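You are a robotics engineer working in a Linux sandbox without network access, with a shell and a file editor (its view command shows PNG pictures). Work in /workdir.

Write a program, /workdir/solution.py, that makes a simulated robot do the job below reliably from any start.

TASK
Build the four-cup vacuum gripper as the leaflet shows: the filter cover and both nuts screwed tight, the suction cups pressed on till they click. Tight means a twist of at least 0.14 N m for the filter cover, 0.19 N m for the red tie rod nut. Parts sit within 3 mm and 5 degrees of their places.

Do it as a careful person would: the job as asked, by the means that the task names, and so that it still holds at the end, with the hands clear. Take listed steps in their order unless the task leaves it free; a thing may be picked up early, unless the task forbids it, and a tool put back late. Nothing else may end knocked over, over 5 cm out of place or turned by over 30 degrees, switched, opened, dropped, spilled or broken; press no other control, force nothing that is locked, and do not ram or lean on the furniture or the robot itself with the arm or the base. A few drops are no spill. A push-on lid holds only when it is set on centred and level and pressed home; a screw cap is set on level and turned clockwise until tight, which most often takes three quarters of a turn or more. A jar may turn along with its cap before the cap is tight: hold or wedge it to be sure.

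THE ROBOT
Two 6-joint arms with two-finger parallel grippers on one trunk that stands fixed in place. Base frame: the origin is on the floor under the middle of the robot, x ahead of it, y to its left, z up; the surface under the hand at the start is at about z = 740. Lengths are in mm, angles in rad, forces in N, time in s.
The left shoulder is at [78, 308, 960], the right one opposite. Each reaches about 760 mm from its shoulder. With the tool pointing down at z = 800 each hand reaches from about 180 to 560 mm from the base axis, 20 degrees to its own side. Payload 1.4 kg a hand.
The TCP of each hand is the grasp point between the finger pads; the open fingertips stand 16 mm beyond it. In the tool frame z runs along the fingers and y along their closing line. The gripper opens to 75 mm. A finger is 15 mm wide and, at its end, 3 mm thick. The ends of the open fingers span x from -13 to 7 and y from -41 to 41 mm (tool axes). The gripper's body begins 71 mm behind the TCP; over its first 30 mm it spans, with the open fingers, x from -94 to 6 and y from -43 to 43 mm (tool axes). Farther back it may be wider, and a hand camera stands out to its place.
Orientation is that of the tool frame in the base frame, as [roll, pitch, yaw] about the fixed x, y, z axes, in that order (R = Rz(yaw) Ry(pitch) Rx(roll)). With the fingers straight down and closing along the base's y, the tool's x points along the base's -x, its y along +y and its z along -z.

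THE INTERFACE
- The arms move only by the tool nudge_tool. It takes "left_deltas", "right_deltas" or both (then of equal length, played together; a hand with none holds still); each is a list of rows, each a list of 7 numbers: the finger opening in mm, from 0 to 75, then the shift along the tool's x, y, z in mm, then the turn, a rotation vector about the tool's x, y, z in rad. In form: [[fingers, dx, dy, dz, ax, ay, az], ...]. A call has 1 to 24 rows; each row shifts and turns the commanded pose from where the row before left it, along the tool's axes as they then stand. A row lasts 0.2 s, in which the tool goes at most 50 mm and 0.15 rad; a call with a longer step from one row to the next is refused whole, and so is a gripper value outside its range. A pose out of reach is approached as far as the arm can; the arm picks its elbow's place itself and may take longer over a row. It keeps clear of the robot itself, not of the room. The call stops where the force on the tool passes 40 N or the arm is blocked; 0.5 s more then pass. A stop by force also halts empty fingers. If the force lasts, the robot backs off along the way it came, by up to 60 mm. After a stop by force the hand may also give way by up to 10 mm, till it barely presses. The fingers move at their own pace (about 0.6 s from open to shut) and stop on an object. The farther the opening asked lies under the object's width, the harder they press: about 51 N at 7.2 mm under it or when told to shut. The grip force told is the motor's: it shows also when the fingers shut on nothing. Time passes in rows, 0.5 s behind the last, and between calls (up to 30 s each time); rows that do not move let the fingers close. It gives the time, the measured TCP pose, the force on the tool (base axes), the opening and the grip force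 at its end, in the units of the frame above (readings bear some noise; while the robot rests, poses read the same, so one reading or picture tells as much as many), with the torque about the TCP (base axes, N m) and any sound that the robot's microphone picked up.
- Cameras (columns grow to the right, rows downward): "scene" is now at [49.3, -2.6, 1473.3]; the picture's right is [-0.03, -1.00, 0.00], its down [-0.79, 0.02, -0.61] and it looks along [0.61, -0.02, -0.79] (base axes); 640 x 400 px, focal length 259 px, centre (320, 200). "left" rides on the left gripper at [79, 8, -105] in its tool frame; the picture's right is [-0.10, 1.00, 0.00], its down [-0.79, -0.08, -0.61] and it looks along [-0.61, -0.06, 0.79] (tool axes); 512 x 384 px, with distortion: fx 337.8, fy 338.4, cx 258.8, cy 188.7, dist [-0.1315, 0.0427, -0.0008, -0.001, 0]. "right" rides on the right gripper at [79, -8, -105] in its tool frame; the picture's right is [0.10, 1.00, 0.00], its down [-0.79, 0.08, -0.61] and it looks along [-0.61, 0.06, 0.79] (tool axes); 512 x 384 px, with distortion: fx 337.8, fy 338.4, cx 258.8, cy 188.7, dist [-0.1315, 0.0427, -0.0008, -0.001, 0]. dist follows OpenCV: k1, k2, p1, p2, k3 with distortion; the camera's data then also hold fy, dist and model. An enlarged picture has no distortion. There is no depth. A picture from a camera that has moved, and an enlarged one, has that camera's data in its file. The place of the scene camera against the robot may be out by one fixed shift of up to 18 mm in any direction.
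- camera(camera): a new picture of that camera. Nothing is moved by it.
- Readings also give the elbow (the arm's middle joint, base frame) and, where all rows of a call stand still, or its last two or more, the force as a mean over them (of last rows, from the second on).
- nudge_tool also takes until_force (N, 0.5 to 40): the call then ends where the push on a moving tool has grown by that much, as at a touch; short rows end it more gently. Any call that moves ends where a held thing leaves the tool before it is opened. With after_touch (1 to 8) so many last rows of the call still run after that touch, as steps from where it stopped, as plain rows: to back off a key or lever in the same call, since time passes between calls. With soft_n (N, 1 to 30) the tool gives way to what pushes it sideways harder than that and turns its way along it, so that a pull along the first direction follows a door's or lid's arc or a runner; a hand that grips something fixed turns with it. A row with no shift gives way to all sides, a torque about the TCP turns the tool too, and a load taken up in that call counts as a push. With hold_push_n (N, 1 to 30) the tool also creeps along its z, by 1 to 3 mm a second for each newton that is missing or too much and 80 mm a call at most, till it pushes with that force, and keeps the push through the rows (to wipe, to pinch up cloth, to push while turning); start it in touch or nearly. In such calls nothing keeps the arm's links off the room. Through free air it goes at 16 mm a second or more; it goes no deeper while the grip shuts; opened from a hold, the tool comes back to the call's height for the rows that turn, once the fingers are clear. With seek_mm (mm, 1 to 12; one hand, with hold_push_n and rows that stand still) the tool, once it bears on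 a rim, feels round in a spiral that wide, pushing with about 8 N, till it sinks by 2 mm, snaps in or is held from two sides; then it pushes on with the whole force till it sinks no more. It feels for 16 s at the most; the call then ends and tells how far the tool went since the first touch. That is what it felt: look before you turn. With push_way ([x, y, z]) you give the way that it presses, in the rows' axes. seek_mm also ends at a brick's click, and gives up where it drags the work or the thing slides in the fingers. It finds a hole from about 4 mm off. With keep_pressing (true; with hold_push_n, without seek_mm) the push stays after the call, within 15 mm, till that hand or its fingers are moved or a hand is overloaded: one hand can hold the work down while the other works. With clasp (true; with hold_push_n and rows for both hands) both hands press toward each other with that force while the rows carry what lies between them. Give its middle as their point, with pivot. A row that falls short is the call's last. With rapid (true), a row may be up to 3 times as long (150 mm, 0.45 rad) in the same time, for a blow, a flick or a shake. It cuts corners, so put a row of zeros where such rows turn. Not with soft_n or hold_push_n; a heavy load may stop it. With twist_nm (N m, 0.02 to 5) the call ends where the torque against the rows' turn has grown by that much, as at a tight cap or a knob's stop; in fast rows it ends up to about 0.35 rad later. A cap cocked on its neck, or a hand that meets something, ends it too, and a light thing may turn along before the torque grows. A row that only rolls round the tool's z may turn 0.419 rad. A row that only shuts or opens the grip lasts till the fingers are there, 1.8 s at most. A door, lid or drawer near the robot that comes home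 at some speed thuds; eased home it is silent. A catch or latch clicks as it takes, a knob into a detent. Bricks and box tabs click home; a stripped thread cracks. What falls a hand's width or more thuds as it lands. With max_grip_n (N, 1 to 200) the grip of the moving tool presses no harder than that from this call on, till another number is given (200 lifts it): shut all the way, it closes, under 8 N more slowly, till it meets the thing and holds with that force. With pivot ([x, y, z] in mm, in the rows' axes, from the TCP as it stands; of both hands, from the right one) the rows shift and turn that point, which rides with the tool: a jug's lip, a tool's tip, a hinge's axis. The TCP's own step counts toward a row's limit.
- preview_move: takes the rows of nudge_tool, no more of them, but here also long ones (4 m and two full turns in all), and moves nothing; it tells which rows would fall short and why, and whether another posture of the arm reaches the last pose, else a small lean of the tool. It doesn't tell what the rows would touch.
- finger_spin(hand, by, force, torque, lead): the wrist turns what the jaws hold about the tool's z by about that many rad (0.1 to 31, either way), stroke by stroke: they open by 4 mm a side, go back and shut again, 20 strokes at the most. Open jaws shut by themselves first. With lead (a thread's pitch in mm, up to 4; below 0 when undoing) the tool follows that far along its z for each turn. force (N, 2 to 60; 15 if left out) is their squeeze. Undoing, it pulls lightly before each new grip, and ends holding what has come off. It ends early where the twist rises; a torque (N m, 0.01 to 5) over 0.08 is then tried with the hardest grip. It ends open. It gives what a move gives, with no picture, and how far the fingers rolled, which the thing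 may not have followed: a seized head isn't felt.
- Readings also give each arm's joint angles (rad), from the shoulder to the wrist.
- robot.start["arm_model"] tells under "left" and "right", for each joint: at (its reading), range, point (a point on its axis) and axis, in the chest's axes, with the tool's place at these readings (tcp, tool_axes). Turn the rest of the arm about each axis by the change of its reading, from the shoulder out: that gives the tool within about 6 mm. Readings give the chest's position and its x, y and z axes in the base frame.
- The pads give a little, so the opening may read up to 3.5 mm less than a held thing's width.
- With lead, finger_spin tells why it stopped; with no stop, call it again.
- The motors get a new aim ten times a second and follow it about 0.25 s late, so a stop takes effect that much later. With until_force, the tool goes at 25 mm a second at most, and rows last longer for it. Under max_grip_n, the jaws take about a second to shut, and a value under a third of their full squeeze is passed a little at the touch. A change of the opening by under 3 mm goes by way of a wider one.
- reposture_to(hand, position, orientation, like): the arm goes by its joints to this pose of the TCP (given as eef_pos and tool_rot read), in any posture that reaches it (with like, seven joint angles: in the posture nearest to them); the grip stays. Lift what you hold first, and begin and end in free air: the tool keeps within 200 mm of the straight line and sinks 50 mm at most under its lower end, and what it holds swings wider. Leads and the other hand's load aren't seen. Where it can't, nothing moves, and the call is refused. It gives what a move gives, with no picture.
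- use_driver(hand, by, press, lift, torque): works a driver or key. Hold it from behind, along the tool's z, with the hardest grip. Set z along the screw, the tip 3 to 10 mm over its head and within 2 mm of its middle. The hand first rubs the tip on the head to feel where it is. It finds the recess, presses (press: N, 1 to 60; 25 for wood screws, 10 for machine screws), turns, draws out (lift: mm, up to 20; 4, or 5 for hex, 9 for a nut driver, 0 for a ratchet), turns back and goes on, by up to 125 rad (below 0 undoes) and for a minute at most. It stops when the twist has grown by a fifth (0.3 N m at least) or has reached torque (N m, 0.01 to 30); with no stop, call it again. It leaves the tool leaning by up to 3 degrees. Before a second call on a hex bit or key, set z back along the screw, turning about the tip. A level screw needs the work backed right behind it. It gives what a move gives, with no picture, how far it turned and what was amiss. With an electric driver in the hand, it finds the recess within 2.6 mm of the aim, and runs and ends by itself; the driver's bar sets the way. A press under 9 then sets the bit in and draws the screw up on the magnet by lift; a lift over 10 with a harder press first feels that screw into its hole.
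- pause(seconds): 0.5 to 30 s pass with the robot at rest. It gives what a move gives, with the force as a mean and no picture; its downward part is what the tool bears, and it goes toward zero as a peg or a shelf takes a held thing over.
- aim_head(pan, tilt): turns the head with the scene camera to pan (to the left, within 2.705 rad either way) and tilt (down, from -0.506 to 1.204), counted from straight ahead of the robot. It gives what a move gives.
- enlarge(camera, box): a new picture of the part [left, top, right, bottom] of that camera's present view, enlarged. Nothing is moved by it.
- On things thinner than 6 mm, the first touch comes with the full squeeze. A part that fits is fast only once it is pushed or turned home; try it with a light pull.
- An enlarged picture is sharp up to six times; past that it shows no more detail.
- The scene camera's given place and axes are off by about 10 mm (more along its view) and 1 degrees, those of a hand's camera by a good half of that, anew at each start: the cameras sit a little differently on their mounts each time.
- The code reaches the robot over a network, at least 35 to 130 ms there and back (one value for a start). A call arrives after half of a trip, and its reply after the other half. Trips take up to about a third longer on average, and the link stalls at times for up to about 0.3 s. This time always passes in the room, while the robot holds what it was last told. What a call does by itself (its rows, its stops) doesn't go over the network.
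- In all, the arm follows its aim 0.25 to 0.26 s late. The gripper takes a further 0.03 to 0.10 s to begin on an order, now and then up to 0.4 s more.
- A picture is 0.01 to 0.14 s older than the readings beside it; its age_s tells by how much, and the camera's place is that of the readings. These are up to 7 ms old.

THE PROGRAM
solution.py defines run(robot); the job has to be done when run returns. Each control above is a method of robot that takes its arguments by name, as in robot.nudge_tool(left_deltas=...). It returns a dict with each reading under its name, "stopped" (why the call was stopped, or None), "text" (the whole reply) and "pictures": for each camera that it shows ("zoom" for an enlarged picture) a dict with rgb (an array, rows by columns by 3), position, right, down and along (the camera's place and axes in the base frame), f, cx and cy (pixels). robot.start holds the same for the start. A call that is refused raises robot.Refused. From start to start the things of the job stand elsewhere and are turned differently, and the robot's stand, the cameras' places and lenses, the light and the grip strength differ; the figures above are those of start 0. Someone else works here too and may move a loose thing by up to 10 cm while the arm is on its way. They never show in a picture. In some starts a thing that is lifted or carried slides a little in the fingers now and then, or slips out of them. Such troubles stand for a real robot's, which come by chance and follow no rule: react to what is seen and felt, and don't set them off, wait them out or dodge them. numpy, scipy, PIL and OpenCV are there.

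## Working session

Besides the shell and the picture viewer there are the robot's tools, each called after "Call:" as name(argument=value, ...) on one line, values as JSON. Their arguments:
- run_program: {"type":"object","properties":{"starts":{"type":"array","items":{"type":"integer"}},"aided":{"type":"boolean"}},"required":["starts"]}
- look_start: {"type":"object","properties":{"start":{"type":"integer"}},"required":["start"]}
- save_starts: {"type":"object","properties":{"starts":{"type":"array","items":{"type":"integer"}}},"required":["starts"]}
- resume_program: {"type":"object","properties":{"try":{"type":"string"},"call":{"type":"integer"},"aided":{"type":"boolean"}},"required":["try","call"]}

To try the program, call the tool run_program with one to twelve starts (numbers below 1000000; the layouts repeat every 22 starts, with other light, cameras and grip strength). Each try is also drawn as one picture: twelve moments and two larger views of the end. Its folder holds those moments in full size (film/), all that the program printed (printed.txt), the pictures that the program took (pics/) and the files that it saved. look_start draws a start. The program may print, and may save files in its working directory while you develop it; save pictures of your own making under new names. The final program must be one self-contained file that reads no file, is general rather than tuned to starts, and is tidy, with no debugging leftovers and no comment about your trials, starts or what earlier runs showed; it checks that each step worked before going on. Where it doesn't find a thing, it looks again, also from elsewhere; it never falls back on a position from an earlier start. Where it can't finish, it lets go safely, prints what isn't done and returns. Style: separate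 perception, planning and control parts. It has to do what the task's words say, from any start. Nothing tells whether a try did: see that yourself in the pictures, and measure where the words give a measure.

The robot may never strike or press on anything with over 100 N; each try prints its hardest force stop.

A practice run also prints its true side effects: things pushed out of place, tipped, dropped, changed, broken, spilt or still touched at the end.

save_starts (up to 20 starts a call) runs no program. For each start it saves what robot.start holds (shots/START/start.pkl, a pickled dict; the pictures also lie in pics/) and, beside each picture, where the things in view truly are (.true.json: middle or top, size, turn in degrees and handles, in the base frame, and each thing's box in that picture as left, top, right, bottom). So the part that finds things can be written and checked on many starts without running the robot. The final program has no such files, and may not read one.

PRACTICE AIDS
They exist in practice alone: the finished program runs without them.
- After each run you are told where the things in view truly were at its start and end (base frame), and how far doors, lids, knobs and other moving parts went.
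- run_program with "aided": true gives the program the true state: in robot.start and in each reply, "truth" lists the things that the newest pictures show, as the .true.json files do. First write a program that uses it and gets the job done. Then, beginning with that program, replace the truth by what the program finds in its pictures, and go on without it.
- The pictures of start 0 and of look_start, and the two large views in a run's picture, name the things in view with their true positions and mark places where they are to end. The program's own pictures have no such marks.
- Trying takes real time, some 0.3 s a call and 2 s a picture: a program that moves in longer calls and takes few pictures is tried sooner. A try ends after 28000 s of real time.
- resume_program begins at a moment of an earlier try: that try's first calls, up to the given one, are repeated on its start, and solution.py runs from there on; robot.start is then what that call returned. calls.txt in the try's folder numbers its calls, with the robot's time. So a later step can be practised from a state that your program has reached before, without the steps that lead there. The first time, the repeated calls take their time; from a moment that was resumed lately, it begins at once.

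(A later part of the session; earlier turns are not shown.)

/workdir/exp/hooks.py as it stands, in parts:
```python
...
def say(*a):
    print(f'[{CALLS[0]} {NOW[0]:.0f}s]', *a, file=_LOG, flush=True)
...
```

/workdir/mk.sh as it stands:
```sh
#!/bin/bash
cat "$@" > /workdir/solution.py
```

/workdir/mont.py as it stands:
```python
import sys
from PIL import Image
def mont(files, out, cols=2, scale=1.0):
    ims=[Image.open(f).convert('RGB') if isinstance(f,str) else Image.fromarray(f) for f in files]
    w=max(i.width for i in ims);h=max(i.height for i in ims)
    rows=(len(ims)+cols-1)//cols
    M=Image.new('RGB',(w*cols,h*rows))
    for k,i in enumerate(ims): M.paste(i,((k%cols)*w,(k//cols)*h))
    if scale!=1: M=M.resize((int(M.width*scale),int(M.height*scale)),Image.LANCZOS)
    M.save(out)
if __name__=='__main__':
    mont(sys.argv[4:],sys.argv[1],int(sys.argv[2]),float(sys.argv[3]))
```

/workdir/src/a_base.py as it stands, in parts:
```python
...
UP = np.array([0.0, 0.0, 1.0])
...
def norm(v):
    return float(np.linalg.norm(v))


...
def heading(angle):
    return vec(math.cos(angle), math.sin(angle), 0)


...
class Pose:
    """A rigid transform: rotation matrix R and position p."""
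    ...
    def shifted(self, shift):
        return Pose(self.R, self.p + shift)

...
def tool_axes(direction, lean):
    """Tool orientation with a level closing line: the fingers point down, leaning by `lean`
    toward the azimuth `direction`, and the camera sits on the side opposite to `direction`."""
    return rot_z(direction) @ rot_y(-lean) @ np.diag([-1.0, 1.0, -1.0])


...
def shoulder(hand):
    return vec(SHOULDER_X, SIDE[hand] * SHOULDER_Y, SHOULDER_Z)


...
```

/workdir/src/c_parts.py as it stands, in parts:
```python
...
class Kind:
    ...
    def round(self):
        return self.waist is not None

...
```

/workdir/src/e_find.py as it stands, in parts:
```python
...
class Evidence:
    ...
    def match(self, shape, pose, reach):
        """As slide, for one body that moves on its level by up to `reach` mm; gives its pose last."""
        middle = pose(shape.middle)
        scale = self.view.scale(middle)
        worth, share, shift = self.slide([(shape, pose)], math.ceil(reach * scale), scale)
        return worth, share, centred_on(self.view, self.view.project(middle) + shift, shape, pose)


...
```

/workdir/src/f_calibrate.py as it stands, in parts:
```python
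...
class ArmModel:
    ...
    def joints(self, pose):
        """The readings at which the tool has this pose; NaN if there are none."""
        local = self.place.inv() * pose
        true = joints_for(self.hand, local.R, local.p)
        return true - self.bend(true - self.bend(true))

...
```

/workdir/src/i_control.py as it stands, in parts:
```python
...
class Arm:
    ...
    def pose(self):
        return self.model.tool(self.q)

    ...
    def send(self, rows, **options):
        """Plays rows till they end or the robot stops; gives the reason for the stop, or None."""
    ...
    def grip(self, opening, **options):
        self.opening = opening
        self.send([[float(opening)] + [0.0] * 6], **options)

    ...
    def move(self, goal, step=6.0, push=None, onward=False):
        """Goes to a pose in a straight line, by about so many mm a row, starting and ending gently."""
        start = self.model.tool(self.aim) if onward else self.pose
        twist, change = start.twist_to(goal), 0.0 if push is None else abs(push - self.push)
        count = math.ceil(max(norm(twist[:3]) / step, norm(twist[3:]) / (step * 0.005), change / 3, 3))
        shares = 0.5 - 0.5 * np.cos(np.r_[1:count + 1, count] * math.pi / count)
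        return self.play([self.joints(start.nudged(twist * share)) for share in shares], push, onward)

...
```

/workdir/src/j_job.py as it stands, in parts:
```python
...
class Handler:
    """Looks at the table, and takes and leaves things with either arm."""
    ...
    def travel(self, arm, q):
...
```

```bash
cd /workdir && cat > tmp/lg.sh <<'E'
#!/bin/bash
# lg.sh run from to : compact log lines between calls
awk -F'[][ ]' -v a=$2 -v b=$3 '$2>=a && $2<=b' runs/$1/log.txt | sed -E 's/ +/ /g; s/\[ /[/g; s/ \]/]/g; s/^\[([0-9]+) [0-9]+s\]/\1/' | cut -c1-${4:-170}
E
cat > tmp/mv.sh <<'E'
#!/bin/bash
awk -F'[][ ]' -v a=$2 -v b=$3 '$2>=a && $2<=b' runs/$1/moves.txt | sed -E "s/'push_way': [^}]*//; s/; the commanded pose.*//" | cut -c1-${4:-200}
E
chmod +x tmp/*.sh; cat runs/022_start17/log.txt | cut -c1-200 | head; tmp/mv.sh 022_start17 40 59 140 | tail -5; echo; grep -n -E "SETBACK|plunger" runs/022_start0/log.txt | grep -E "SETBACK|PLAN|SHORT|VERIFY" | sed -E 's/ +/ /g' | cut -c1-170
```

```text
[19 6s] SURVEY missing [] TRUE[  7.  -16.3   0. ] tilt0 yaw-150.0
[44 70s] calibrated 9 [2.76 3.13 4.03 2.77 2.41 1.65 2.92 1.96 1.67]
[59 91s] SETBACK no clear way for the arm was found
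[59 91s] SETBACK no clear way for the arm was found
[59 91s] SETBACK no clear way for the arm was found
[59 91s] SETBACK no clear way for the arm was found
[59 91s] SETBACK no clear way for the arm was found
[49 80.1] nudge r 1  p [386.3, -84.0, 877.1] F [-0.37, -0.17, 0.33] T [0.02, 0.02, 0.0] w 75.0 0.2 
[52 84.8] nudge r 14  p [316.7, 43.7, 878.9] F [0.3, -0.9, 0.9] T [0.02, 0.02, 0.01] w 75.0 0.0 
[53 86.0] nudge r 1  p [316.7, 43.9, 878.6] F [-0.23, -0.2, 0.04] T [-0.03, -0.01, 0.0] w 19.7 0.1 
[55 87.1] nudge r 1  p [317.4, 43.2, 878.4] F [0.2, 0.81, -0.08] T [0.02, 0.03, -0.03] w 75.0 0.2 
[58 91.2] nudge r 11  p [461.1, -48.3, 889.9] F [2.1, 0.1, -0.4] T [-0.02, -0.01, 0.04] w 75.0 0.0 

234:[538 960s] PLAN plunger [ 286.28 -284.95 770.24] r dir0 lean6 sl6 op29 > r dir15 lean6 sl6 op29 0.1 final
244:[558 1007s] SHORT plunger 0.0 [ 0.83 0.25 -0.44] [ 0.6 -0.2 0.4] [-1.4, -1.3, 2.0]
246:[562 1011s] VERIFY plunger 0.7 0.74 TRUE[ 9.9 3.5 -1. ] tilt0 yaw130.0
248:[562 1011s] PLAN plunger [ 465.64 -490.38 770.21] r dir0 lean12 sl12 op29 > r dir45 lean12 sl12 op29 0.2 final
257:[581 1041s] SHORT plunger 0.0 [-0.36 0.22 -0.13] [ 0. -0.1 0. ] [-0.4, -0.3, 1.6]
259:[585 1045s] VERIFY plunger 0.6 0.77 TRUE[ 9.1 2.6 -1.1] tilt0 yaw-159.0
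261:[585 1045s] PLAN plunger [ 423.75 -140.85 770.25] r dir-60 lean0 sl0 op29 > r dir105 lean0 sl0 op29 0.0 final
270:[604 1076s] SHORT plunger 0.0 [-0.85 -0.19 -2.63] [-0.1 0.1 -0.1] [0.7, 0.8, 0.2]
272:[608 1081s] VERIFY plunger -0.5 0.41 TRUE[ 9.2 3.7 -12.6] tilt0 yaw24.0
274:[608 1081s] PLAN plunger [ 266.6 -410.43 770.22] r dir0 lean-12 sl-12 op29 > r dir180 lean-12 sl-12 op29 0.6 final
284:[628 1118s] SHORT plunger 0.0 [6.88 2.17 1.26] [ 0.6 -0. -0.2] [0.0, -1.4, 2.6]
286:[632 1122s] VERIFY plunger 0.5 0.33 TRUE[ 1.6 -75.2 -1.5] tilt0 yaw-159.0
```

```bash
cd /workdir && grep -h -B4 "missed the plunger" runs/022_start*/log.txt | grep -E "PLAN|width|sight|at grip" | sed -E 's/ +/ /g' | cut -c1-150 | head -60
```

```text
[531 887s] PLAN plunger [ 245.47 -197.96 770.24] l dir45 lean-6 sl-6 op29 > l dir90 lean-6 sl-6 op29 0.3 final
[533 891s] sight plunger 0.88 0.68 [-0.47 0.73 0.85] [ 0.1 -0.3 0.1] TRUE[-9.9 17.3 -1.1] tilt0 yaw9.0
[536 895s] at grip [ 0.46 -0.12 1.32] [-0.1 -0.2 -0. ]
[537 896s] width 18.9 12
[558 979s] PLAN plunger [ 648.77 -351.45 770.22] r dir0 lean24 sl24 op23 > r dir30 lean24 sl24 op29 1.3 final
[561 986s] sight plunger 0.76 0.63 [3.95 1.08 1.72] [-0.1 0.1 -0. ] TRUE[-9.8 7.3 -1.9] tilt0 yaw-157.0
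[564 991s] at grip [ 0.34 -0.02 -0.08] [-0.1 -0.1 -0.2]
[565 992s] width 18.7 12
[488 804s] PLAN plunger [ 541.98 -413.02 770.22] r dir0 lean18 sl18 op29 > r dir60 lean18 sl18 op29 0.5 final
[490 811s] sight plunger 0.82 0.63 [-0.51 0.81 -0.01] [ 0. -0. 0.] TRUE[ 1.5 14.2 -0.2] tilt0 yaw115.0
[493 816s] at grip [-0.34 -0.77 -0.64] [ 0.3 -0.1 -0.1]
[494 817s] width 18.9 12
[558 892s] PLAN plunger [649.26 -27.26 770.23] l dir-30 lean48 sl48 op29 > l dir45 lean48 sl48 op29 2.3 stop
[560 903s] sight plunger 0.81 0.59 [-0.2 0.69 1.61] [ 0.3 0.2 -0. ] TRUE[ 1.8 11.7 -1.8] tilt0 yaw3.0
[563 907s] at grip [-0.18 0.6 -0.58] [ 0.3 0.1 -0. ]
[564 910s] width 0.3 12
[613 983s] PLAN plunger [364.52 631.73 771.64] l dir45 lean6 sl6 op29 > l dir75 lean6 sl6 op29 0.1 final
[615 987s] sight plunger 0.79 0.64 [ 2.06 0.13 -0.71] [ 0.3 -0.6 -0.2] TRUE[ 3.7 11.3 -0.9] tilt0 yaw124.0
[618 991s] at grip [0.31 0.69 1.63] [ 0.4 -0.3 0.1]
[619 992s] width 18.6 12
[654 1034s] PLAN plunger [617.68 -9.06 749.76] l dir-66 lean51 sl-23 op44 > l dir-150 lean-24 sl-24 op29 3.3 final
[657 1041s] sight plunger 0.85 0.76 [-1.46 -1.8 0.06] [-0.3 -0.7 -0.7] TRUE[ 4.7 13.5 -0.4] tilt79 yaw66.0
[660 1046s] at grip [0.72 0.6 0.39] [ 0. -0.4 0.2]
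[661 1049s] width 18.9 12
[622 1082s] PLAN plunger [ 652.19 -482.63 770.23] r dir-15 lean30 sl30 op29 > r dir60 lean30 sl30 op29 1.4 final
[624 1093s] sight plunger 0.85 0.64 [0.67 1.37 0.15] [-0.1 0.1 0. ] TRUE[-20.9 -13.8 -0.4] tilt0 yaw18.0
[627 1098s] at grip [-0.34 -0.3 1.78] [ 0.2 0.2 -0.1]
[628 1100s] width 18.7 12
[648 1107s] PLAN plunger [ 652.34 -483.08 770.22] r dir-15 lean30 sl30 op29 > r dir60 lean30 sl30 op29 1.4 final
[650 1119s] sight plunger 0.84 0.63 [0.47 1.96 0.04] [ 0. 0.2 -0. ] TRUE[-20.9 -13.9 -0.3] tilt0 yaw18.0
[653 1123s] at grip [-0.43 0.3 -3.84] [-0.1 0.1 -0.2]
[654 1125s] width 0.0 12
[734 1262s] PLAN plunger [279.1 150.47 769.08] r dir-30 lean-6 sl-6 op29 > r dir-60 lean-6 sl-6 op29 0.1 final
[736 1267s] sight plunger 0.88 0.65 [ 1.04 -0.99 0.62] [ 0.4 -0.2 -0. ] TRUE[-15. -10.3 0.3] tilt0 yaw-27.0
[739 1272s] at grip [-0.55 0.07 0.96] [0.2 0.4 0.2]
[740 1273s] width 18.7 12
[479 813s] PLAN plunger [ 378.12 -116.91 770.25] r dir30 lean12 sl12 op29 > r dir60 lean12 sl12 op29 0.3 final
[482 820s] sight plunger 0.8 0.64 [0.55 0.38 0.01] [0.1 0.1 0. ] TRUE[17.2 -9.4 -0.3] tilt0 yaw75.0
[485 826s] at grip [-0.19 -0.26 0.26] [ 0. -0.1 0.1]
[486 827s] width 18.7 12
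[578 970s] PLAN plunger [578.22 -32.73 770.23] r dir0 lean36 sl36 op29 > r dir30 lean36 sl36 op29 2.0 stop
[580 974s] sight plunger 0.79 0.58 [ 0.33 -0.43 0.16] [-0.1 0.1 0. ] TRUE[16.4 -8.9 -0.4] tilt0 yaw90.0
[583 979s] at grip [-0.4 0.63 0.12] [-0. -0.2 0.1]
[584 981s] width 18.7 12
[604 989s] PLAN plunger [576.82 -33.79 770.24] r dir0 lean36 sl36 op29 > r dir30 lean36 sl36 op29 2.0 stop
[606 1002s] sight plunger 0.82 0.59 [ 0.49 -1.53 -0.1 ] [-0.2 0.1 0. ] TRUE[16.6 -7.8 -0.1] tilt0 yaw90.0
[609 1006s] at grip [0.49 0.11 0.08] [ 0.1 -0.2 -0.1]
[610 1008s] width 18.7 12
[630 1016s] PLAN plunger [576.18 -35.42 770.23] r dir30 lean30 sl30 op29 > r dir30 lean30 sl30 op29 1.9 stop
[632 1028s] sight plunger 0.74 0.52 [-0.75 0.31 0.17] [0. 0. 0.] TRUE[17.6 -9.9 -0.4] tilt0 yaw90.0
[635 1033s] at grip [-0.35 -0.01 -2.96] [-0.1 0.1 -0.1]
[636 1035s] width 18.7 12
```

```bash
cd /workdir && tmp/mv.sh 022_start7 631 637 150; echo; tmp/mv.sh 022_start5 649 655 150; echo; tmp/lg.sh 022_start0 585 632; grep -h -A1 "at grip" runs/022_start*/log.txt | grep -B1 "10\.[0-9] " | grep "at grip" | awk '{gsub(/[][]/," "); printf "%s ", $7}'; ./py mont.py tmp/m.png 3 0.45 runs/022_start0/v0{599,600,608,623,624,632}_*.jpg 2>&1 | tail -1;  ls runs/022_start0/ | grep -E "v0(59|60|61|62|63).*jpg" | tr '\n' ' '
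```

```text
[631 1028.5] nudge r 18  p [588.3, -44.8, 839.1] F [-2.7, -1.6, -0.1] T [0.01, -0.03, -0.01] w 28.8 0.1 
[633 1030.1] nudge r 4  p [591.4, -45.1, 823.7] F [-4.0, -1.7, 0.7] T [0.04, 0.01, 0.03] w 28.8 0.1 
[634 1031.5] nudge r 4  p [591.0, -46.4, 816.7] F [-0.9, 1.0, 0.1] T [0.03, -0.04, 0.02] w 28.8 0.1 
[635 1033.0] nudge r 5  p [591.3, -44.9, 799.3] F [0.5, 0.4, 0.2] T [-0.01, 0.04, -0.02] w 28.8 0.1 
[636 1034.6] nudge r 1 {'max_grip_n': 20.0} p [590.0, -45.5, 795.7] F [-0.82, -0.43, -0.18] T [0.01, 0.01, -0.04] w 18.7 16.7 
[637 1035.6] nudge r 1  p [590.8, -45.2, 796.0] F [-1.21, -0.38, -0.23] T [0.0, 0.01, 0.0] w 28.4 0.0 

[649 1118.9] nudge r 12  p [627.8, -503.1, 843.0] F [-1.7, 0.9, -0.2] T [-0.01, -0.05, 0.03] w 29.5 0.0 
[651 1120.6] nudge r 4  p [630.4, -498.8, 833.3] F [-0.1, 0.1, -0.1] T [0.01, 0.0, -0.04] w 29.5 0.1 
[652 1122.0] nudge r 4  p [629.1, -498.2, 820.0] F [0.6, -0.5, 0.5] T [0.0, 0.0, 0.01] w 29.5 0.0 
[653 1123.4] nudge r 4  p [629.9, -499.2, 806.5] F [-0.5, -0.9, 0.4] T [0.0, -0.03, -0.01] w 29.5 0.0 
[654 1125.4] nudge r 1 {'max_grip_n': 20.0} p [628.2, -498.2, 799.9] F [0.38, -0.14, -0.07] T [-0.03, 0.03, -0.01] w 0.0 9.7 
[655 1126.4] nudge r 1  p [628.7, -498.6, 802.8] F [-1.68, 0.47, 0.18] T [-0.01, -0.02, 0.0] w 29.2 0.0 

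585 assembly 0.75 703 [-0.23 0.37 0.48] [0.1 0. 0.1] TRUE[10.1 3.4 -0.5] tilt0 yaw-96.0
585 VERIFY plunger 0.6 0.77 TRUE[9.1 2.6 -1.1] tilt0 yaw-159.0
585 CHECKPOINT before plunger -120.0
585 PLAN plunger [423.75 -140.85 770.25] r dir-60 lean0 sl0 op29 > r dir105 lean0 sl0 op29 0.0 final
587 sight plunger 0.78 0.58 [0.2 -0. 0.05] [0. -0.1 -0.] TRUE[9.1 4.9 -0.3] tilt0 yaw-142.0
590 at grip [0.45 -0.35 0.27] [-0.1 -0. 0.1]
593 load 0.81 [0.61 0.08 -0.51] [-0.4 -0.5 -0.] at [-0.06 0.08 8.01] 10.9 TRUE[9.5 5.8 -0.6] tilt1 yaw-140.0
596 assembly 0.75 449 [-0.62 0.42 0.4] [0. -0. 0.2] TRUE[10.8 2.9 -0.4] tilt0 yaw-96.0
598 assembly 0.73 417 [0.11 -0.46 0.18] [-0. -0. -0.] TRUE[10.7 3.3 -0.2] tilt0 yaw-96.0
599 load 0.84 [0.27 -0.02 -0.36] [0.2 -0.1 -0.] at [0.21 0.06 7.65] 10.9 TRUE[10. 3. -0.4] tilt1 yaw25.0
602 before 0 0 [0.04 -0.24 1.67] [0.1 0. -0.]
603 tap [-0.51 -0.21 14.87] [0.1 0. -0.] [0.3, -0.2, -1.0]
604 SHORT plunger 0.0 [-0.85 -0.19 -2.63] [-0.1 0.1 -0.1] [0.7, 0.8, 0.2]
608 assembly 0.68 432 [0.45 0.03 0.08] [0. -0. -0.1] TRUE[10.3 3.3 -0.1] tilt0 yaw-96.0
608 VERIFY plunger -0.5 0.41 TRUE[9.2 3.7 -12.6] tilt0 yaw24.0
608 CHECKPOINT before plunger 120.0
608 PLAN plunger [266.6 -410.43 770.22] r dir0 lean-12 sl-12 op29 > r dir180 lean-12 sl-12 op29 0.6 final
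610 sight plunger 0.85 0.73 [-0.61 1.09 0.34] [0.1 0.3 0.] TRUE[11.9 4.4 -0.6] tilt0 yaw-85.0
613 at grip [-1.45 1.04 -0.36] [0.2 0.2 0.2]
616 load 0.35 [-3.59 0.33 -0.14] [0. 0.3 -0.] at [-3.99 0.33 8.79] 11.2 TRUE[9.4 3.7 -0.4] tilt17 yaw-78.0
619 assembly 0.68 915 [-0.27 -0.33 0.57] [0.1 0. 0.1] TRUE[10.5 3.7 -0.6] tilt0 yaw-96.0
621 assembly 0.7 836 [1.37 -0.8 0.36] [0.1 -0. -0.1] TRUE[9.2 4.5 -0.4] tilt0 yaw-96.0
622 load 0.38 [-4.01 -0.21 0.11] [-0.5 -0.1 -0.] at [-8. 0.11 8.89] 11.2 TRUE[14.4 5.2 -0.1] tilt17 yaw102.0
625 before 0 0 [0.27 -1.45 -1.78] [-0.1 0.4 0.1]
626 tap [-0.09 0.88 16.96] [0.3 -0.1 0.2] [-0.2, -0.2, 0.0]
627 seek [7.43 2.05 3.36] [0.9 -2.7 -0.3] [-0.1, -1.0, -1.0] 
628 SHORT plunger 0.0 [6.88 2.17 1.26] [0.6 -0. -0.2] [0.0, -1.4, 2.6]
632 assembly 0.68 885 [-1.27 0.35 0.76] [0.1 -0.1 0.1] TRUE[10.5 4.1 -0.8] tilt0 yaw-96.0
632 VERIFY plunger 0.5 0.33 TRUE[1.6 -75.2 -1.5] tilt0 yaw-159.0
632 CHECKPOINT before keeper bar 0.0
632 PLAN keeper bar [467.09 328.79 752.06] l dir-4 lean0 sl0 op45 > l dir-96 lean0 sl0 op45 0.1 final
-1.5 0.37 -0.73 -1.96 -0.03 0.27 0.61 -0.01 0.35 0.21 -2.42 -0.22 -7.46 -0.42 -0.93 -1.39 -1.62 1.43 -2.04 -0.75 -0.12 -0.23 -2.45 -2.56 -1.42 0.16 -3.04 -0.61 -2.12 0.27 -0.89 -1.46 -0.7 -7.43 -0.19 -0.43 -3.82 1.01 0.17 0.07 -1.7 -2.92 -0.67 -4.64 -0.47 FileNotFoundError: [Errno 2] No such file or directory: 'runs/022_start0/v0600_*.jpg'
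v0593_load.jpg v0596_assembly.jpg v0598_assembly.jpg v0599_load.jpg v0608_assembly.jpg v0608_verify.jpg v0610_sight.jpg v0616_load.jpg v0619_assembly.jpg v0621_assembly.jpg v0622_load.jpg v0632_assembly.jpg v0632_verify.jpg v0636_sight.jpg 
```

```bash
cd /workdir && cat > tmp/osc.py <<'E'
import re,glob,numpy as np,sys
rows=[]
for f in glob.glob(f'runs/{sys.argv[1]}_start*/moves.txt'):
    prev=None;pp=None
    for l in open(f):
        m=re.match(r'\[(\d+) ([\d.]+)\] nudge (\w) (\d+) (\{.*?\})? p \[(.*?)\].* w (\S+)',l)
        if not m: prev=None; continue
        cur=(int(m[1]),m[3],int(m[4]),m[5],np.array(m[6].split(','),float),float(m[7]))
        if prev and pp and cur[2]==1 and cur[3] and prev[1]==cur[1]==pp[1] and prev[0]==cur[0]-1 and prev[2]<8:
            sh=np.array([60,300 if cur[1]=='l' else -300]); r=np.linalg.norm(cur[4][:2]-sh)
            rows.append((r,prev[2],(prev[4]-pp[4])[2],*(cur[4]-prev[4]),cur[1]=='l'))
        pp,prev=prev,cur
a=np.array(rows)
for lo,hi in ((150,300),(300,380),(380,450),(450,520),(520,580),(580,750)):
  for dl,dh in ((-99,-13),(-13,-3)):
    s=a[(a[:,0]>=lo)&(a[:,0]<hi)&(a[:,2]>dl)&(a[:,2]<=dh)]
    if len(s): print(lo,hi,'drop',dl,dh,len(s),'dz pct',np.percentile(s[:,5],[0,10,50,90,100]).round(1),'dxy max',np.abs(s[:,3:5]).max().round(1))
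E
./py tmp/osc.py 022; tmp/mv.sh 022_start0 609 616 150; ./py mont.py tmp/m.png 3 0.45 runs/022_start0/v0{598_a,608_v,610_s,616_l,622_l,632_v}*.jpg
```

```text
150 300 drop -99 -13 28 dz pct [-1.8 -1.7 -1.  -0.7 -0.4] dxy max 1.6
150 300 drop -13 -3 3 dz pct [-1.2 -1.  -0.2 -0.   0. ] dxy max 1.3
300 380 drop -99 -13 29 dz pct [-2.7 -2.3 -1.2 -0.5  1. ] dxy max 2.1
300 380 drop -13 -3 10 dz pct [-1.6 -0.9 -0.2  0.   0. ] dxy max 1.3
380 450 drop -99 -13 53 dz pct [-4.  -3.  -1.9 -0.5  0.5] dxy max 2.7
380 450 drop -13 -3 12 dz pct [-2.7 -2.5 -0.8  0.1  0.5] dxy max 2.2
450 520 drop -99 -13 67 dz pct [-3.9 -3.1 -1.9 -0.4  0.2] dxy max 2.2
450 520 drop -13 -3 20 dz pct [-4.5 -4.2 -1.8  0.3  0.5] dxy max 1.9
520 580 drop -99 -13 24 dz pct [-4.7 -4.1 -1.9  0.3  2.9] dxy max 2.4
520 580 drop -13 -3 9 dz pct [-5.9 -4.5 -2.8  0.1  0.2] dxy max 1.3
580 750 drop -99 -13 19 dz pct [-6.6 -4.  -1.9  0.4  1.3] dxy max 1.7
580 750 drop -13 -3 9 dz pct [-2.9 -2.3 -1.6 -1.3 -1.1] dxy max 1.3
[609 1085.5] nudge r 17  p [278.5, -401.4, 839.2] F [0.2, 0.5, -0.5] T [-0.01, 0.0, 0.01] w 28.9 0.1 
[611 1087.0] nudge r 4  p [277.3, -401.6, 827.0] F [-0.2, 0.2, 0.0] T [-0.01, 0.0, 0.02] w 28.9 0.1 
[612 1088.4] nudge r 4  p [277.5, -401.9, 820.4] F [-1.6, 0.1, 0.9] T [-0.02, 0.01, -0.01] w 28.9 0.0 
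[613 1090.0] nudge r 5  p [279.3, -402.9, 798.3] F [0.4, 0.0, -0.3] T [-0.01, 0.01, 0.0] w 28.9 0.1 
[614 1091.7] nudge r 1 {'max_grip_n': 20.0} p [278.3, -402.7, 797.3] F [-0.65, 0.17, 0.26] T [0.02, -0.02, 0.02] w 11.2 20.0 
[615 1093.7] nudge r 7  p [276.7, -402.1, 834.9] F [-0.1, -0.2, -0.7] T [0.01, 0.01, -0.03] w 11.2 20.1 
```

View /workdir/tmp/m.png

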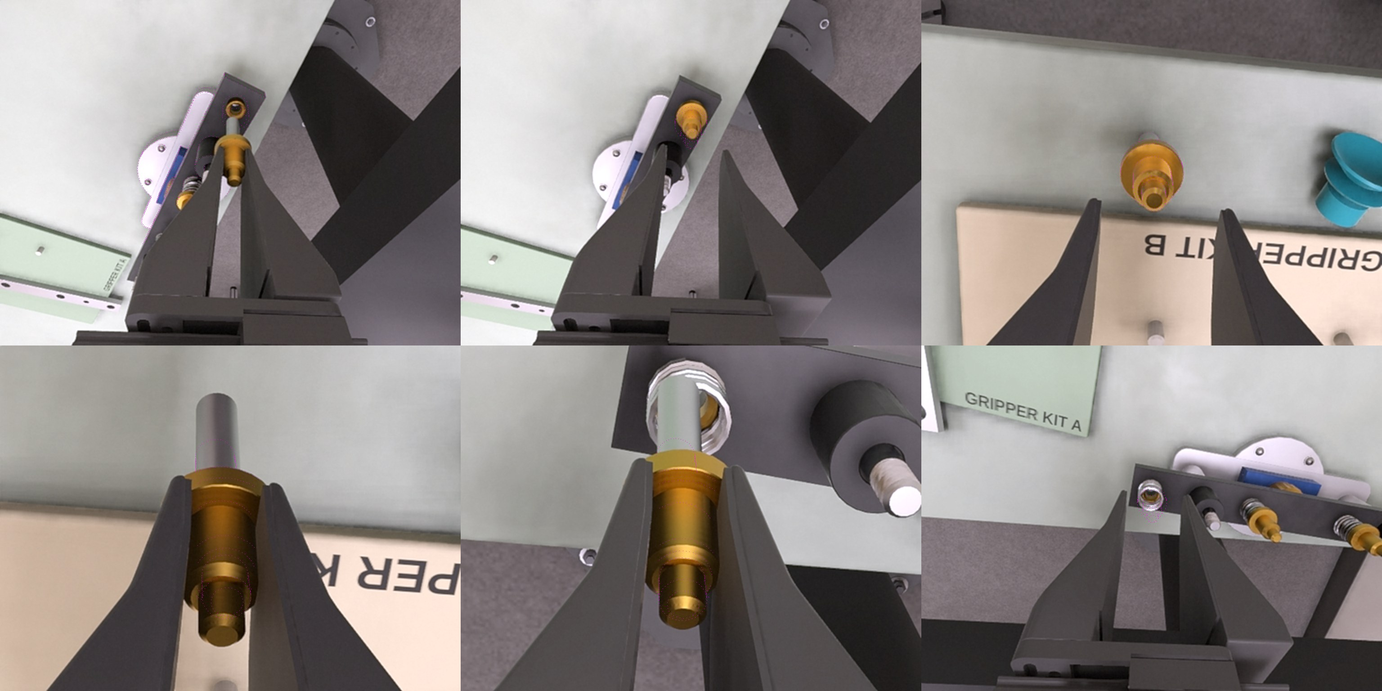

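```bash
cd /workdir && cat > exp/e14.py <<'E'

def run(robot):
    job=Handler(robot); arm=job.arms['right']
    job.arms['left'].travel([job.arms['left'].parking])
    def trace(label,goal,n=5,call='pause'):
        out=[arm.pose.p-goal.p]
        for k in range(n):
            if call=='pause': job.rig.call('pause',seconds=0.5)
            elif call=='rows': arm.send([[arm.opening]+[0.0]*6])
            else: arm.grip(0.0 if k%2==0 else 30.0,max_grip_n=20.0)
            out.append(arm.pose.p-goal.p)
        o=np.array(out); say(label,call,'z',o[:,2].round(1),'x',o[:,0].round(1))
    for r,lean in ((350,0.0),(560,0.5)):
        P=Pose(tool_axes(0.2,lean),shoulder('right')*(1,1,0)+r*heading(0.2)+880*UP)
        arm.opening=30.0
        for call,step in (('pause',6),('rows',6),('grip',6),('pause',2.5),('grip',2.5)):
            arm.opening=30.0
            arm.travel([arm.joints(P.shifted(40*UP))]*2)
            arm.move(P.shifted(28*UP)); arm.move(P.shifted(22*UP)); e=arm.pose.p-P.p
            arm.move(P,step); trace(f'r{r} step{step} before{e.round(1)}',P,4,call)
E
./mk.sh src/*.py exp/hooks.py exp/e14.py; grep -h VERIFY runs/022_start*/log.txt | grep -v -E "cover|nut" | sed -E 's/.*VERIFY //; s/TRUE.*//' | awk '{k=$1; h=$(NF-1); s=$NF; a[k]=a[k]" "h"/"s} END{for(k in a) print k":"a[k]}'
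```

```text
spacer: 0.4/0.8 0.7/0.69 0.2/0.74 -0.5/0.61 0.9/0.67 0.3/0.67 -0.2/0.65 -0.2/0.56 0.7/0.72 0.4/0.61 0.3/0.75 0.2/0.71 0.1/0.72 2.3/0.75 1.1/0.57 0.3/0.58 0.1/0.73
suction: 0.3/0.84 0.9/0.78 1.4/0.26 2.4/0.26 1.0/0.84 0.1/0.82 0.3/0.8 0.4/0.82 1.2/0.86 0.5/0.85 0.7/0.87 0.7/0.88 0.6/0.84 0.4/0.86 0.2/0.83 1.4/0.8 0.6/0.86 0.2/0.8 0.4/0.88 -0.1/0.76 0.3/0.82 0.1/0.83 0.6/0.88 1.1/0.9 0.0/0.83 -0.2/0.85 0.1/0.8 0.7/0.74 0.4/0.83 0.7/0.87
plunger: 0.7/0.74 0.6/0.77 -0.5/0.41 0.5/0.33 0.1/0.85 1.0/0.76 1.0/0.81 0.2/0.74 0.3/0.75 1.3/0.71 1.0/0.72 0.5/0.74 0.2/0.82 0.9/0.82 0.0/0.82 -0.0/0.78 2.0/0.8 0.1/0.74 0.7/0.81 0.1/0.72 1.0/0.85 0.4/0.8 -0.0/0.91 0.5/0.81 1.3/0.78 2.3/0.72 0.1/0.72 -0.2/0.73 0.7/0.8 0.4/0.86 0.4/0.77 0.8/0.83
carrier: 0.5/0.87 0.1/0.88 0.8/0.8 0.0/0.89 0.1/0.85 0.5/0.85 0.3/0.83 0.6/0.92
spring: 0.6/0.84 0.4/0.84 3.4/0.32 0.1/0.79 1.3/0.71 -0.1/0.55 -0.6/0.75 0.6/0.72 -0.1/0.78 0.8/0.68 0.8/0.82 1.7/0.79 0.3/0.64 0.2/0.78 0.4/0.76 0.7/0.76 1.8/0.6 0.1/0.76 1.0/0.56 0.9/0.76 0.2/0.81 1.0/0.74 1.1/0.77 0.9/0.79 0.3/0.67 2.7/0.85 0.5/0.72 0.1/0.7 -0.0/0.77 1.3/0.82 0.2/0.74 -0.2/0.76
filter: 0.0/0.91 0.6/0.92 -0.0/0.92 -0.2/0.91 -0.9/0.92 -0.1/0.94 0.6/0.82 -0.0/0.91 -0.4/0.94 0.5/0.9 -0.2/0.94
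keeper: 0.2/0.86 -0.9/0.89 0.3/0.9 -0.5/0.87 0.3/0.93 0.1/0.77 0.2/0.86 -0.5/0.87
```

Call:
run_program(starts=[5,7])

```text
start 5: the program ran to its end; ended at 111 s after 81 calls; force stops 0; side effects: none; picture: runs/023_start5/film.png
truly, at the start (base frame, mm): gripper flange middle [432.0, -20.0, 796.0], turned -89.0 degrees; filter element middle [293.0, 40.0, 753.0], turned -61.0 degrees; spacer tube middle [568.0, 65.0, 762.0], turned -19.0 degrees; spacer tube middle [267.0, -33.0, 762.0], turned 58.0 degrees; carrier bar middle [442.0, 370.0, 766.0], turned -5.0 degrees; keeper bar middle [351.0, 262.0, 752.0], turned -176.0 degrees; coil spring middle [499.0, -557.0, 750.0], turned 86.0 degrees; cup plunger middle [440.0, -349.0, 778.0], turned -173.0 degrees; coil spring middle [656.0, -362.0, 750.0], turned -56.0 degrees; cup plunger middle [361.0, -456.0, 778.0], turned 18.0 degrees; coil spring middle [530.0, -410.0, 758.0], turned -141.0 degrees; cup plunger middle [591.0, -122.0, 770.0], turned 58.0 degrees; coil spring middle [224.0, -428.0, 750.0], turned 102.0 degrees; cup plunger middle [632.0, -495.0, 770.0], turned 18.0 degrees; filter cover middle [326.0, 96.0, 752.0], turned 53.0 degrees; red tie rod nut middle [275.0, -291.0, 763.0], turned 76.0 degrees
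truly, at the end (base frame, mm): gripper flange middle [432.0, -20.0, 796.0], turned -89.0 degrees; filter element middle [293.0, 40.0, 753.0], turned -61.0 degrees; spacer tube middle [568.0, 65.0, 762.0], turned -19.0 degrees; spacer tube middle [267.0, -33.0, 762.0], turned 58.0 degrees; carrier bar middle [442.0, 370.0, 766.0], turned -5.0 degrees; keeper bar middle [351.0, 262.0, 752.0], turned -176.0 degrees; cup plunger middle [440.0, -349.0, 778.0], turned -173.0 degrees; coil spring middle [656.0, -362.0, 750.0], turned -56.0 degrees; coil spring middle [530.0, -410.0, 758.0], turned -141.0 degrees; cup plunger middle [591.0, -122.0, 770.0], turned 58.0 degrees; cup plunger middle [632.0, -495.0, 770.0], turned 18.0 degrees; filter cover middle [326.0, 96.0, 752.0], turned 53.0 degrees; red tie rod nut middle [275.0, -291.0, 763.0], turned 76.0 degrees; red tie rod nut middle [395.0, -181.0, 755.0], turned 77.0 degrees; suction cup middle [450.0, -183.0, 752.0], turned -9.0 degrees; suction cup middle [327.0, -134.0, 752.0], turned -93.0 degrees

start 7: the program ran to its end; ended at 111 s after 81 calls; force stops 0; side effects: none; picture: runs/023_start7/film.png
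truly, at the start (base frame, mm): gripper flange middle [446.0, 91.0, 796.0], turned 13.0 degrees; spacer tube middle [431.0, 485.0, 762.0], turned -79.0 degrees; spacer tube middle [598.0, 266.0, 770.0], turned -98.0 degrees; carrier bar middle [545.0, 406.0, 766.0], turned -178.0 degrees; keeper bar middle [485.0, 358.0, 752.0], turned 1.0 degrees; coil spring middle [338.0, -58.0, 750.0], turned 94.0 degrees; cup plunger middle [396.0, -126.0, 770.0], turned 75.0 degrees; coil spring middle [576.0, -419.0, 750.0], turned 40.0 degrees; cup plunger middle [421.0, -322.0, 778.0], turned -52.0 degrees; coil spring middle [365.0, -306.0, 758.0], turned -166.0 degrees; cup plunger middle [479.0, -95.0, 770.0], turned 10.0 degrees; coil spring middle [340.0, -97.0, 750.0], turned -173.0 degrees; cup plunger middle [595.0, -42.0, 770.0], turned 90.0 degrees; filter cover middle [550.0, -20.0, 752.0], turned 174.0 degrees; red tie rod nut middle [442.0, -45.0, 755.0], turned -142.0 degrees; red tie rod nut middle [642.0, -19.0, 755.0], turned 4.0 degrees
truly, at the end (base frame, mm): gripper flange middle [446.0, 91.0, 796.0], turned 13.0 degrees; filter element middle [596.0, 315.0, 761.0], turned 75.0 degrees; spacer tube middle [431.0, 485.0, 762.0], turned -79.0 degrees; spacer tube middle [598.0, 266.0, 770.0], turned -98.0 degrees; carrier bar middle [545.0, 406.0, 766.0], turned -178.0 degrees; keeper bar middle [485.0, 358.0, 752.0], turned 1.0 degrees; coil spring middle [338.0, -58.0, 750.0], turned 94.0 degrees; cup plunger middle [396.0, -126.0, 770.0], turned 75.0 degrees; coil spring middle [576.0, -419.0, 750.0], turned 40.0 degrees; cup plunger middle [421.0, -322.0, 778.0], turned -52.0 degrees; coil spring middle [365.0, -306.0, 758.0], turned -166.0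 degrees; cup plunger middle [479.0, -95.0, 770.0], turned 10.0 degrees; coil spring middle [340.0, -97.0, 750.0], turned -173.0 degrees; cup plunger middle [595.0, -42.0, 770.0], turned 90.0 degrees; filter cover middle [550.0, -20.0, 752.0], turned 174.0 degrees; red tie rod nut middle [442.0, -45.0, 755.0], turned -142.0 degrees
```

```bash
cd /workdir; ls; ls runs | tail -20; cat runs/023_start5/log.txt | head -100
```

```text
__pycache__
dev.py
exp
mk.sh
models0.py
mont.py
pics
py
rs.sh
runs
shapefit.py
shots
solution.py
src
start0
tmp
021_start19
021_start2
021_start3
021_start5
021_start6
021_start7
022_start0
022_start10
022_start11
022_start12
022_start17
022_start18
022_start19
022_start2
022_start3
022_start5
022_start6
022_start7
023_start5
023_start7
[9 13s] r350 step6 before[ 0.7 -0.4 21.2] pause z [1.6 1.6 1.6 1.5 1.5] x [0.4 0.4 0.4 0.3 0.3]
[17 22s] r350 step6 before[-0.7 -0.4 22.2] rows z [3.5 3.5 3.5 3.5 3.4] x [1.2 1.2 1.2 1.2 1.2]
[25 33s] r350 step6 before[ 0.2  0.7 23.1] grip z [ 1.9  0.1  0.1 -0.6 -0.4] x [ 0.9 -0.1 -0.1  0.4  0.4]
[33 44s] r350 step2.5 before[ 0.1  0.5 22.1] pause z [-0.1 -0.4 -0.5 -0.5 -0.5] x [-0.5 -0.6 -0.6 -0.6 -0.6]
[41 56s] r350 step2.5 before[-0.2 -0.5 21.5] grip z [ 1.  -1.3 -1.3 -1.3 -1.3] x [ 0.2 -0.6 -0.6 -0.6 -0.6]
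[49 67s] r560 step6 before[ 0.6 -0.3 23.5] pause z [-2.4 -2.3 -2.3 -2.3 -2.2] x [-1.  -1.  -1.  -1.  -1.1]
[57 76s] r560 step6 before[-0.2  0.1 22.4] rows z [-5.6 -5.5 -5.5 -5.5 -5.4] x [0.3 0.2 0.2 0.2 0.2]
[65 88s] r560 step6 before[-0.6  0.1 19.7] grip z [-0.5 -2.2 -2.1 -1.7 -1.9] x [-0.4 -0.8 -0.7 -0.4 -0.3]
[73 98s] r560 step2.5 before[-0.3  0.2 22.2] pause z [0.9 0.9 0.9 0.8 0.8] x [1.1 1.1 1.1 1.1 1.1]
[81 111s] r560 step2.5 before[ 0.8  0.3 21.9] grip z [-2.5  1.  -3.1  0.1 -0.1] x [-0.   1.  -0.4  0.5  0.8]
```

```bash
cd /workdir; wc -l src/*.py exp/hooks.py; cat exp/e14.py
```

```text
   186 src/a_base.py
   176 src/b_solids.py
   182 src/c_parts.py
   215 src/d_view.py
   387 src/e_find.py
   116 src/f_calibrate.py
   174 src/g_world.py
   406 src/h_plan.py
   189 src/i_control.py
   243 src/j_job.py
   286 src/k_build.py
    86 exp/hooks.py
  2646 total

def run(robot):
    job=Handler(robot); arm=job.arms['right']
    job.arms['left'].travel([job.arms['left'].parking])
    def trace(label,goal,n=5,call='pause'):
        out=[arm.pose.p-goal.p]
        for k in range(n):
            if call=='pause': job.rig.call('pause',seconds=0.5)
            elif call=='rows': arm.send([[arm.opening]+[0.0]*6])
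            else: arm.grip(0.0 if k%2==0 else 30.0,max_grip_n=20.0)
            out.append(arm.pose.p-goal.p)
        o=np.array(out); say(label,call,'z',o[:,2].round(1),'x',o[:,0].round(1))
    for r,lean in ((350,0.0),(560,0.5)):
        P=Pose(tool_axes(0.2,lean),shoulder('right')*(1,1,0)+r*heading(0.2)+880*UP)
        arm.opening=30.0
        for call,step in (('pause',6),('rows',6),('grip',6),('pause',2.5),('grip',2.5)):
            arm.opening=30.0
            arm.travel([arm.joints(P.shifted(40*UP))]*2)
            arm.move(P.shifted(28*UP)); arm.move(P.shifted(22*UP)); e=arm.pose.p-P.p
            arm.move(P,step); trace(f'r{r} step{step} before{e.round(1)}',P,4,call)
```

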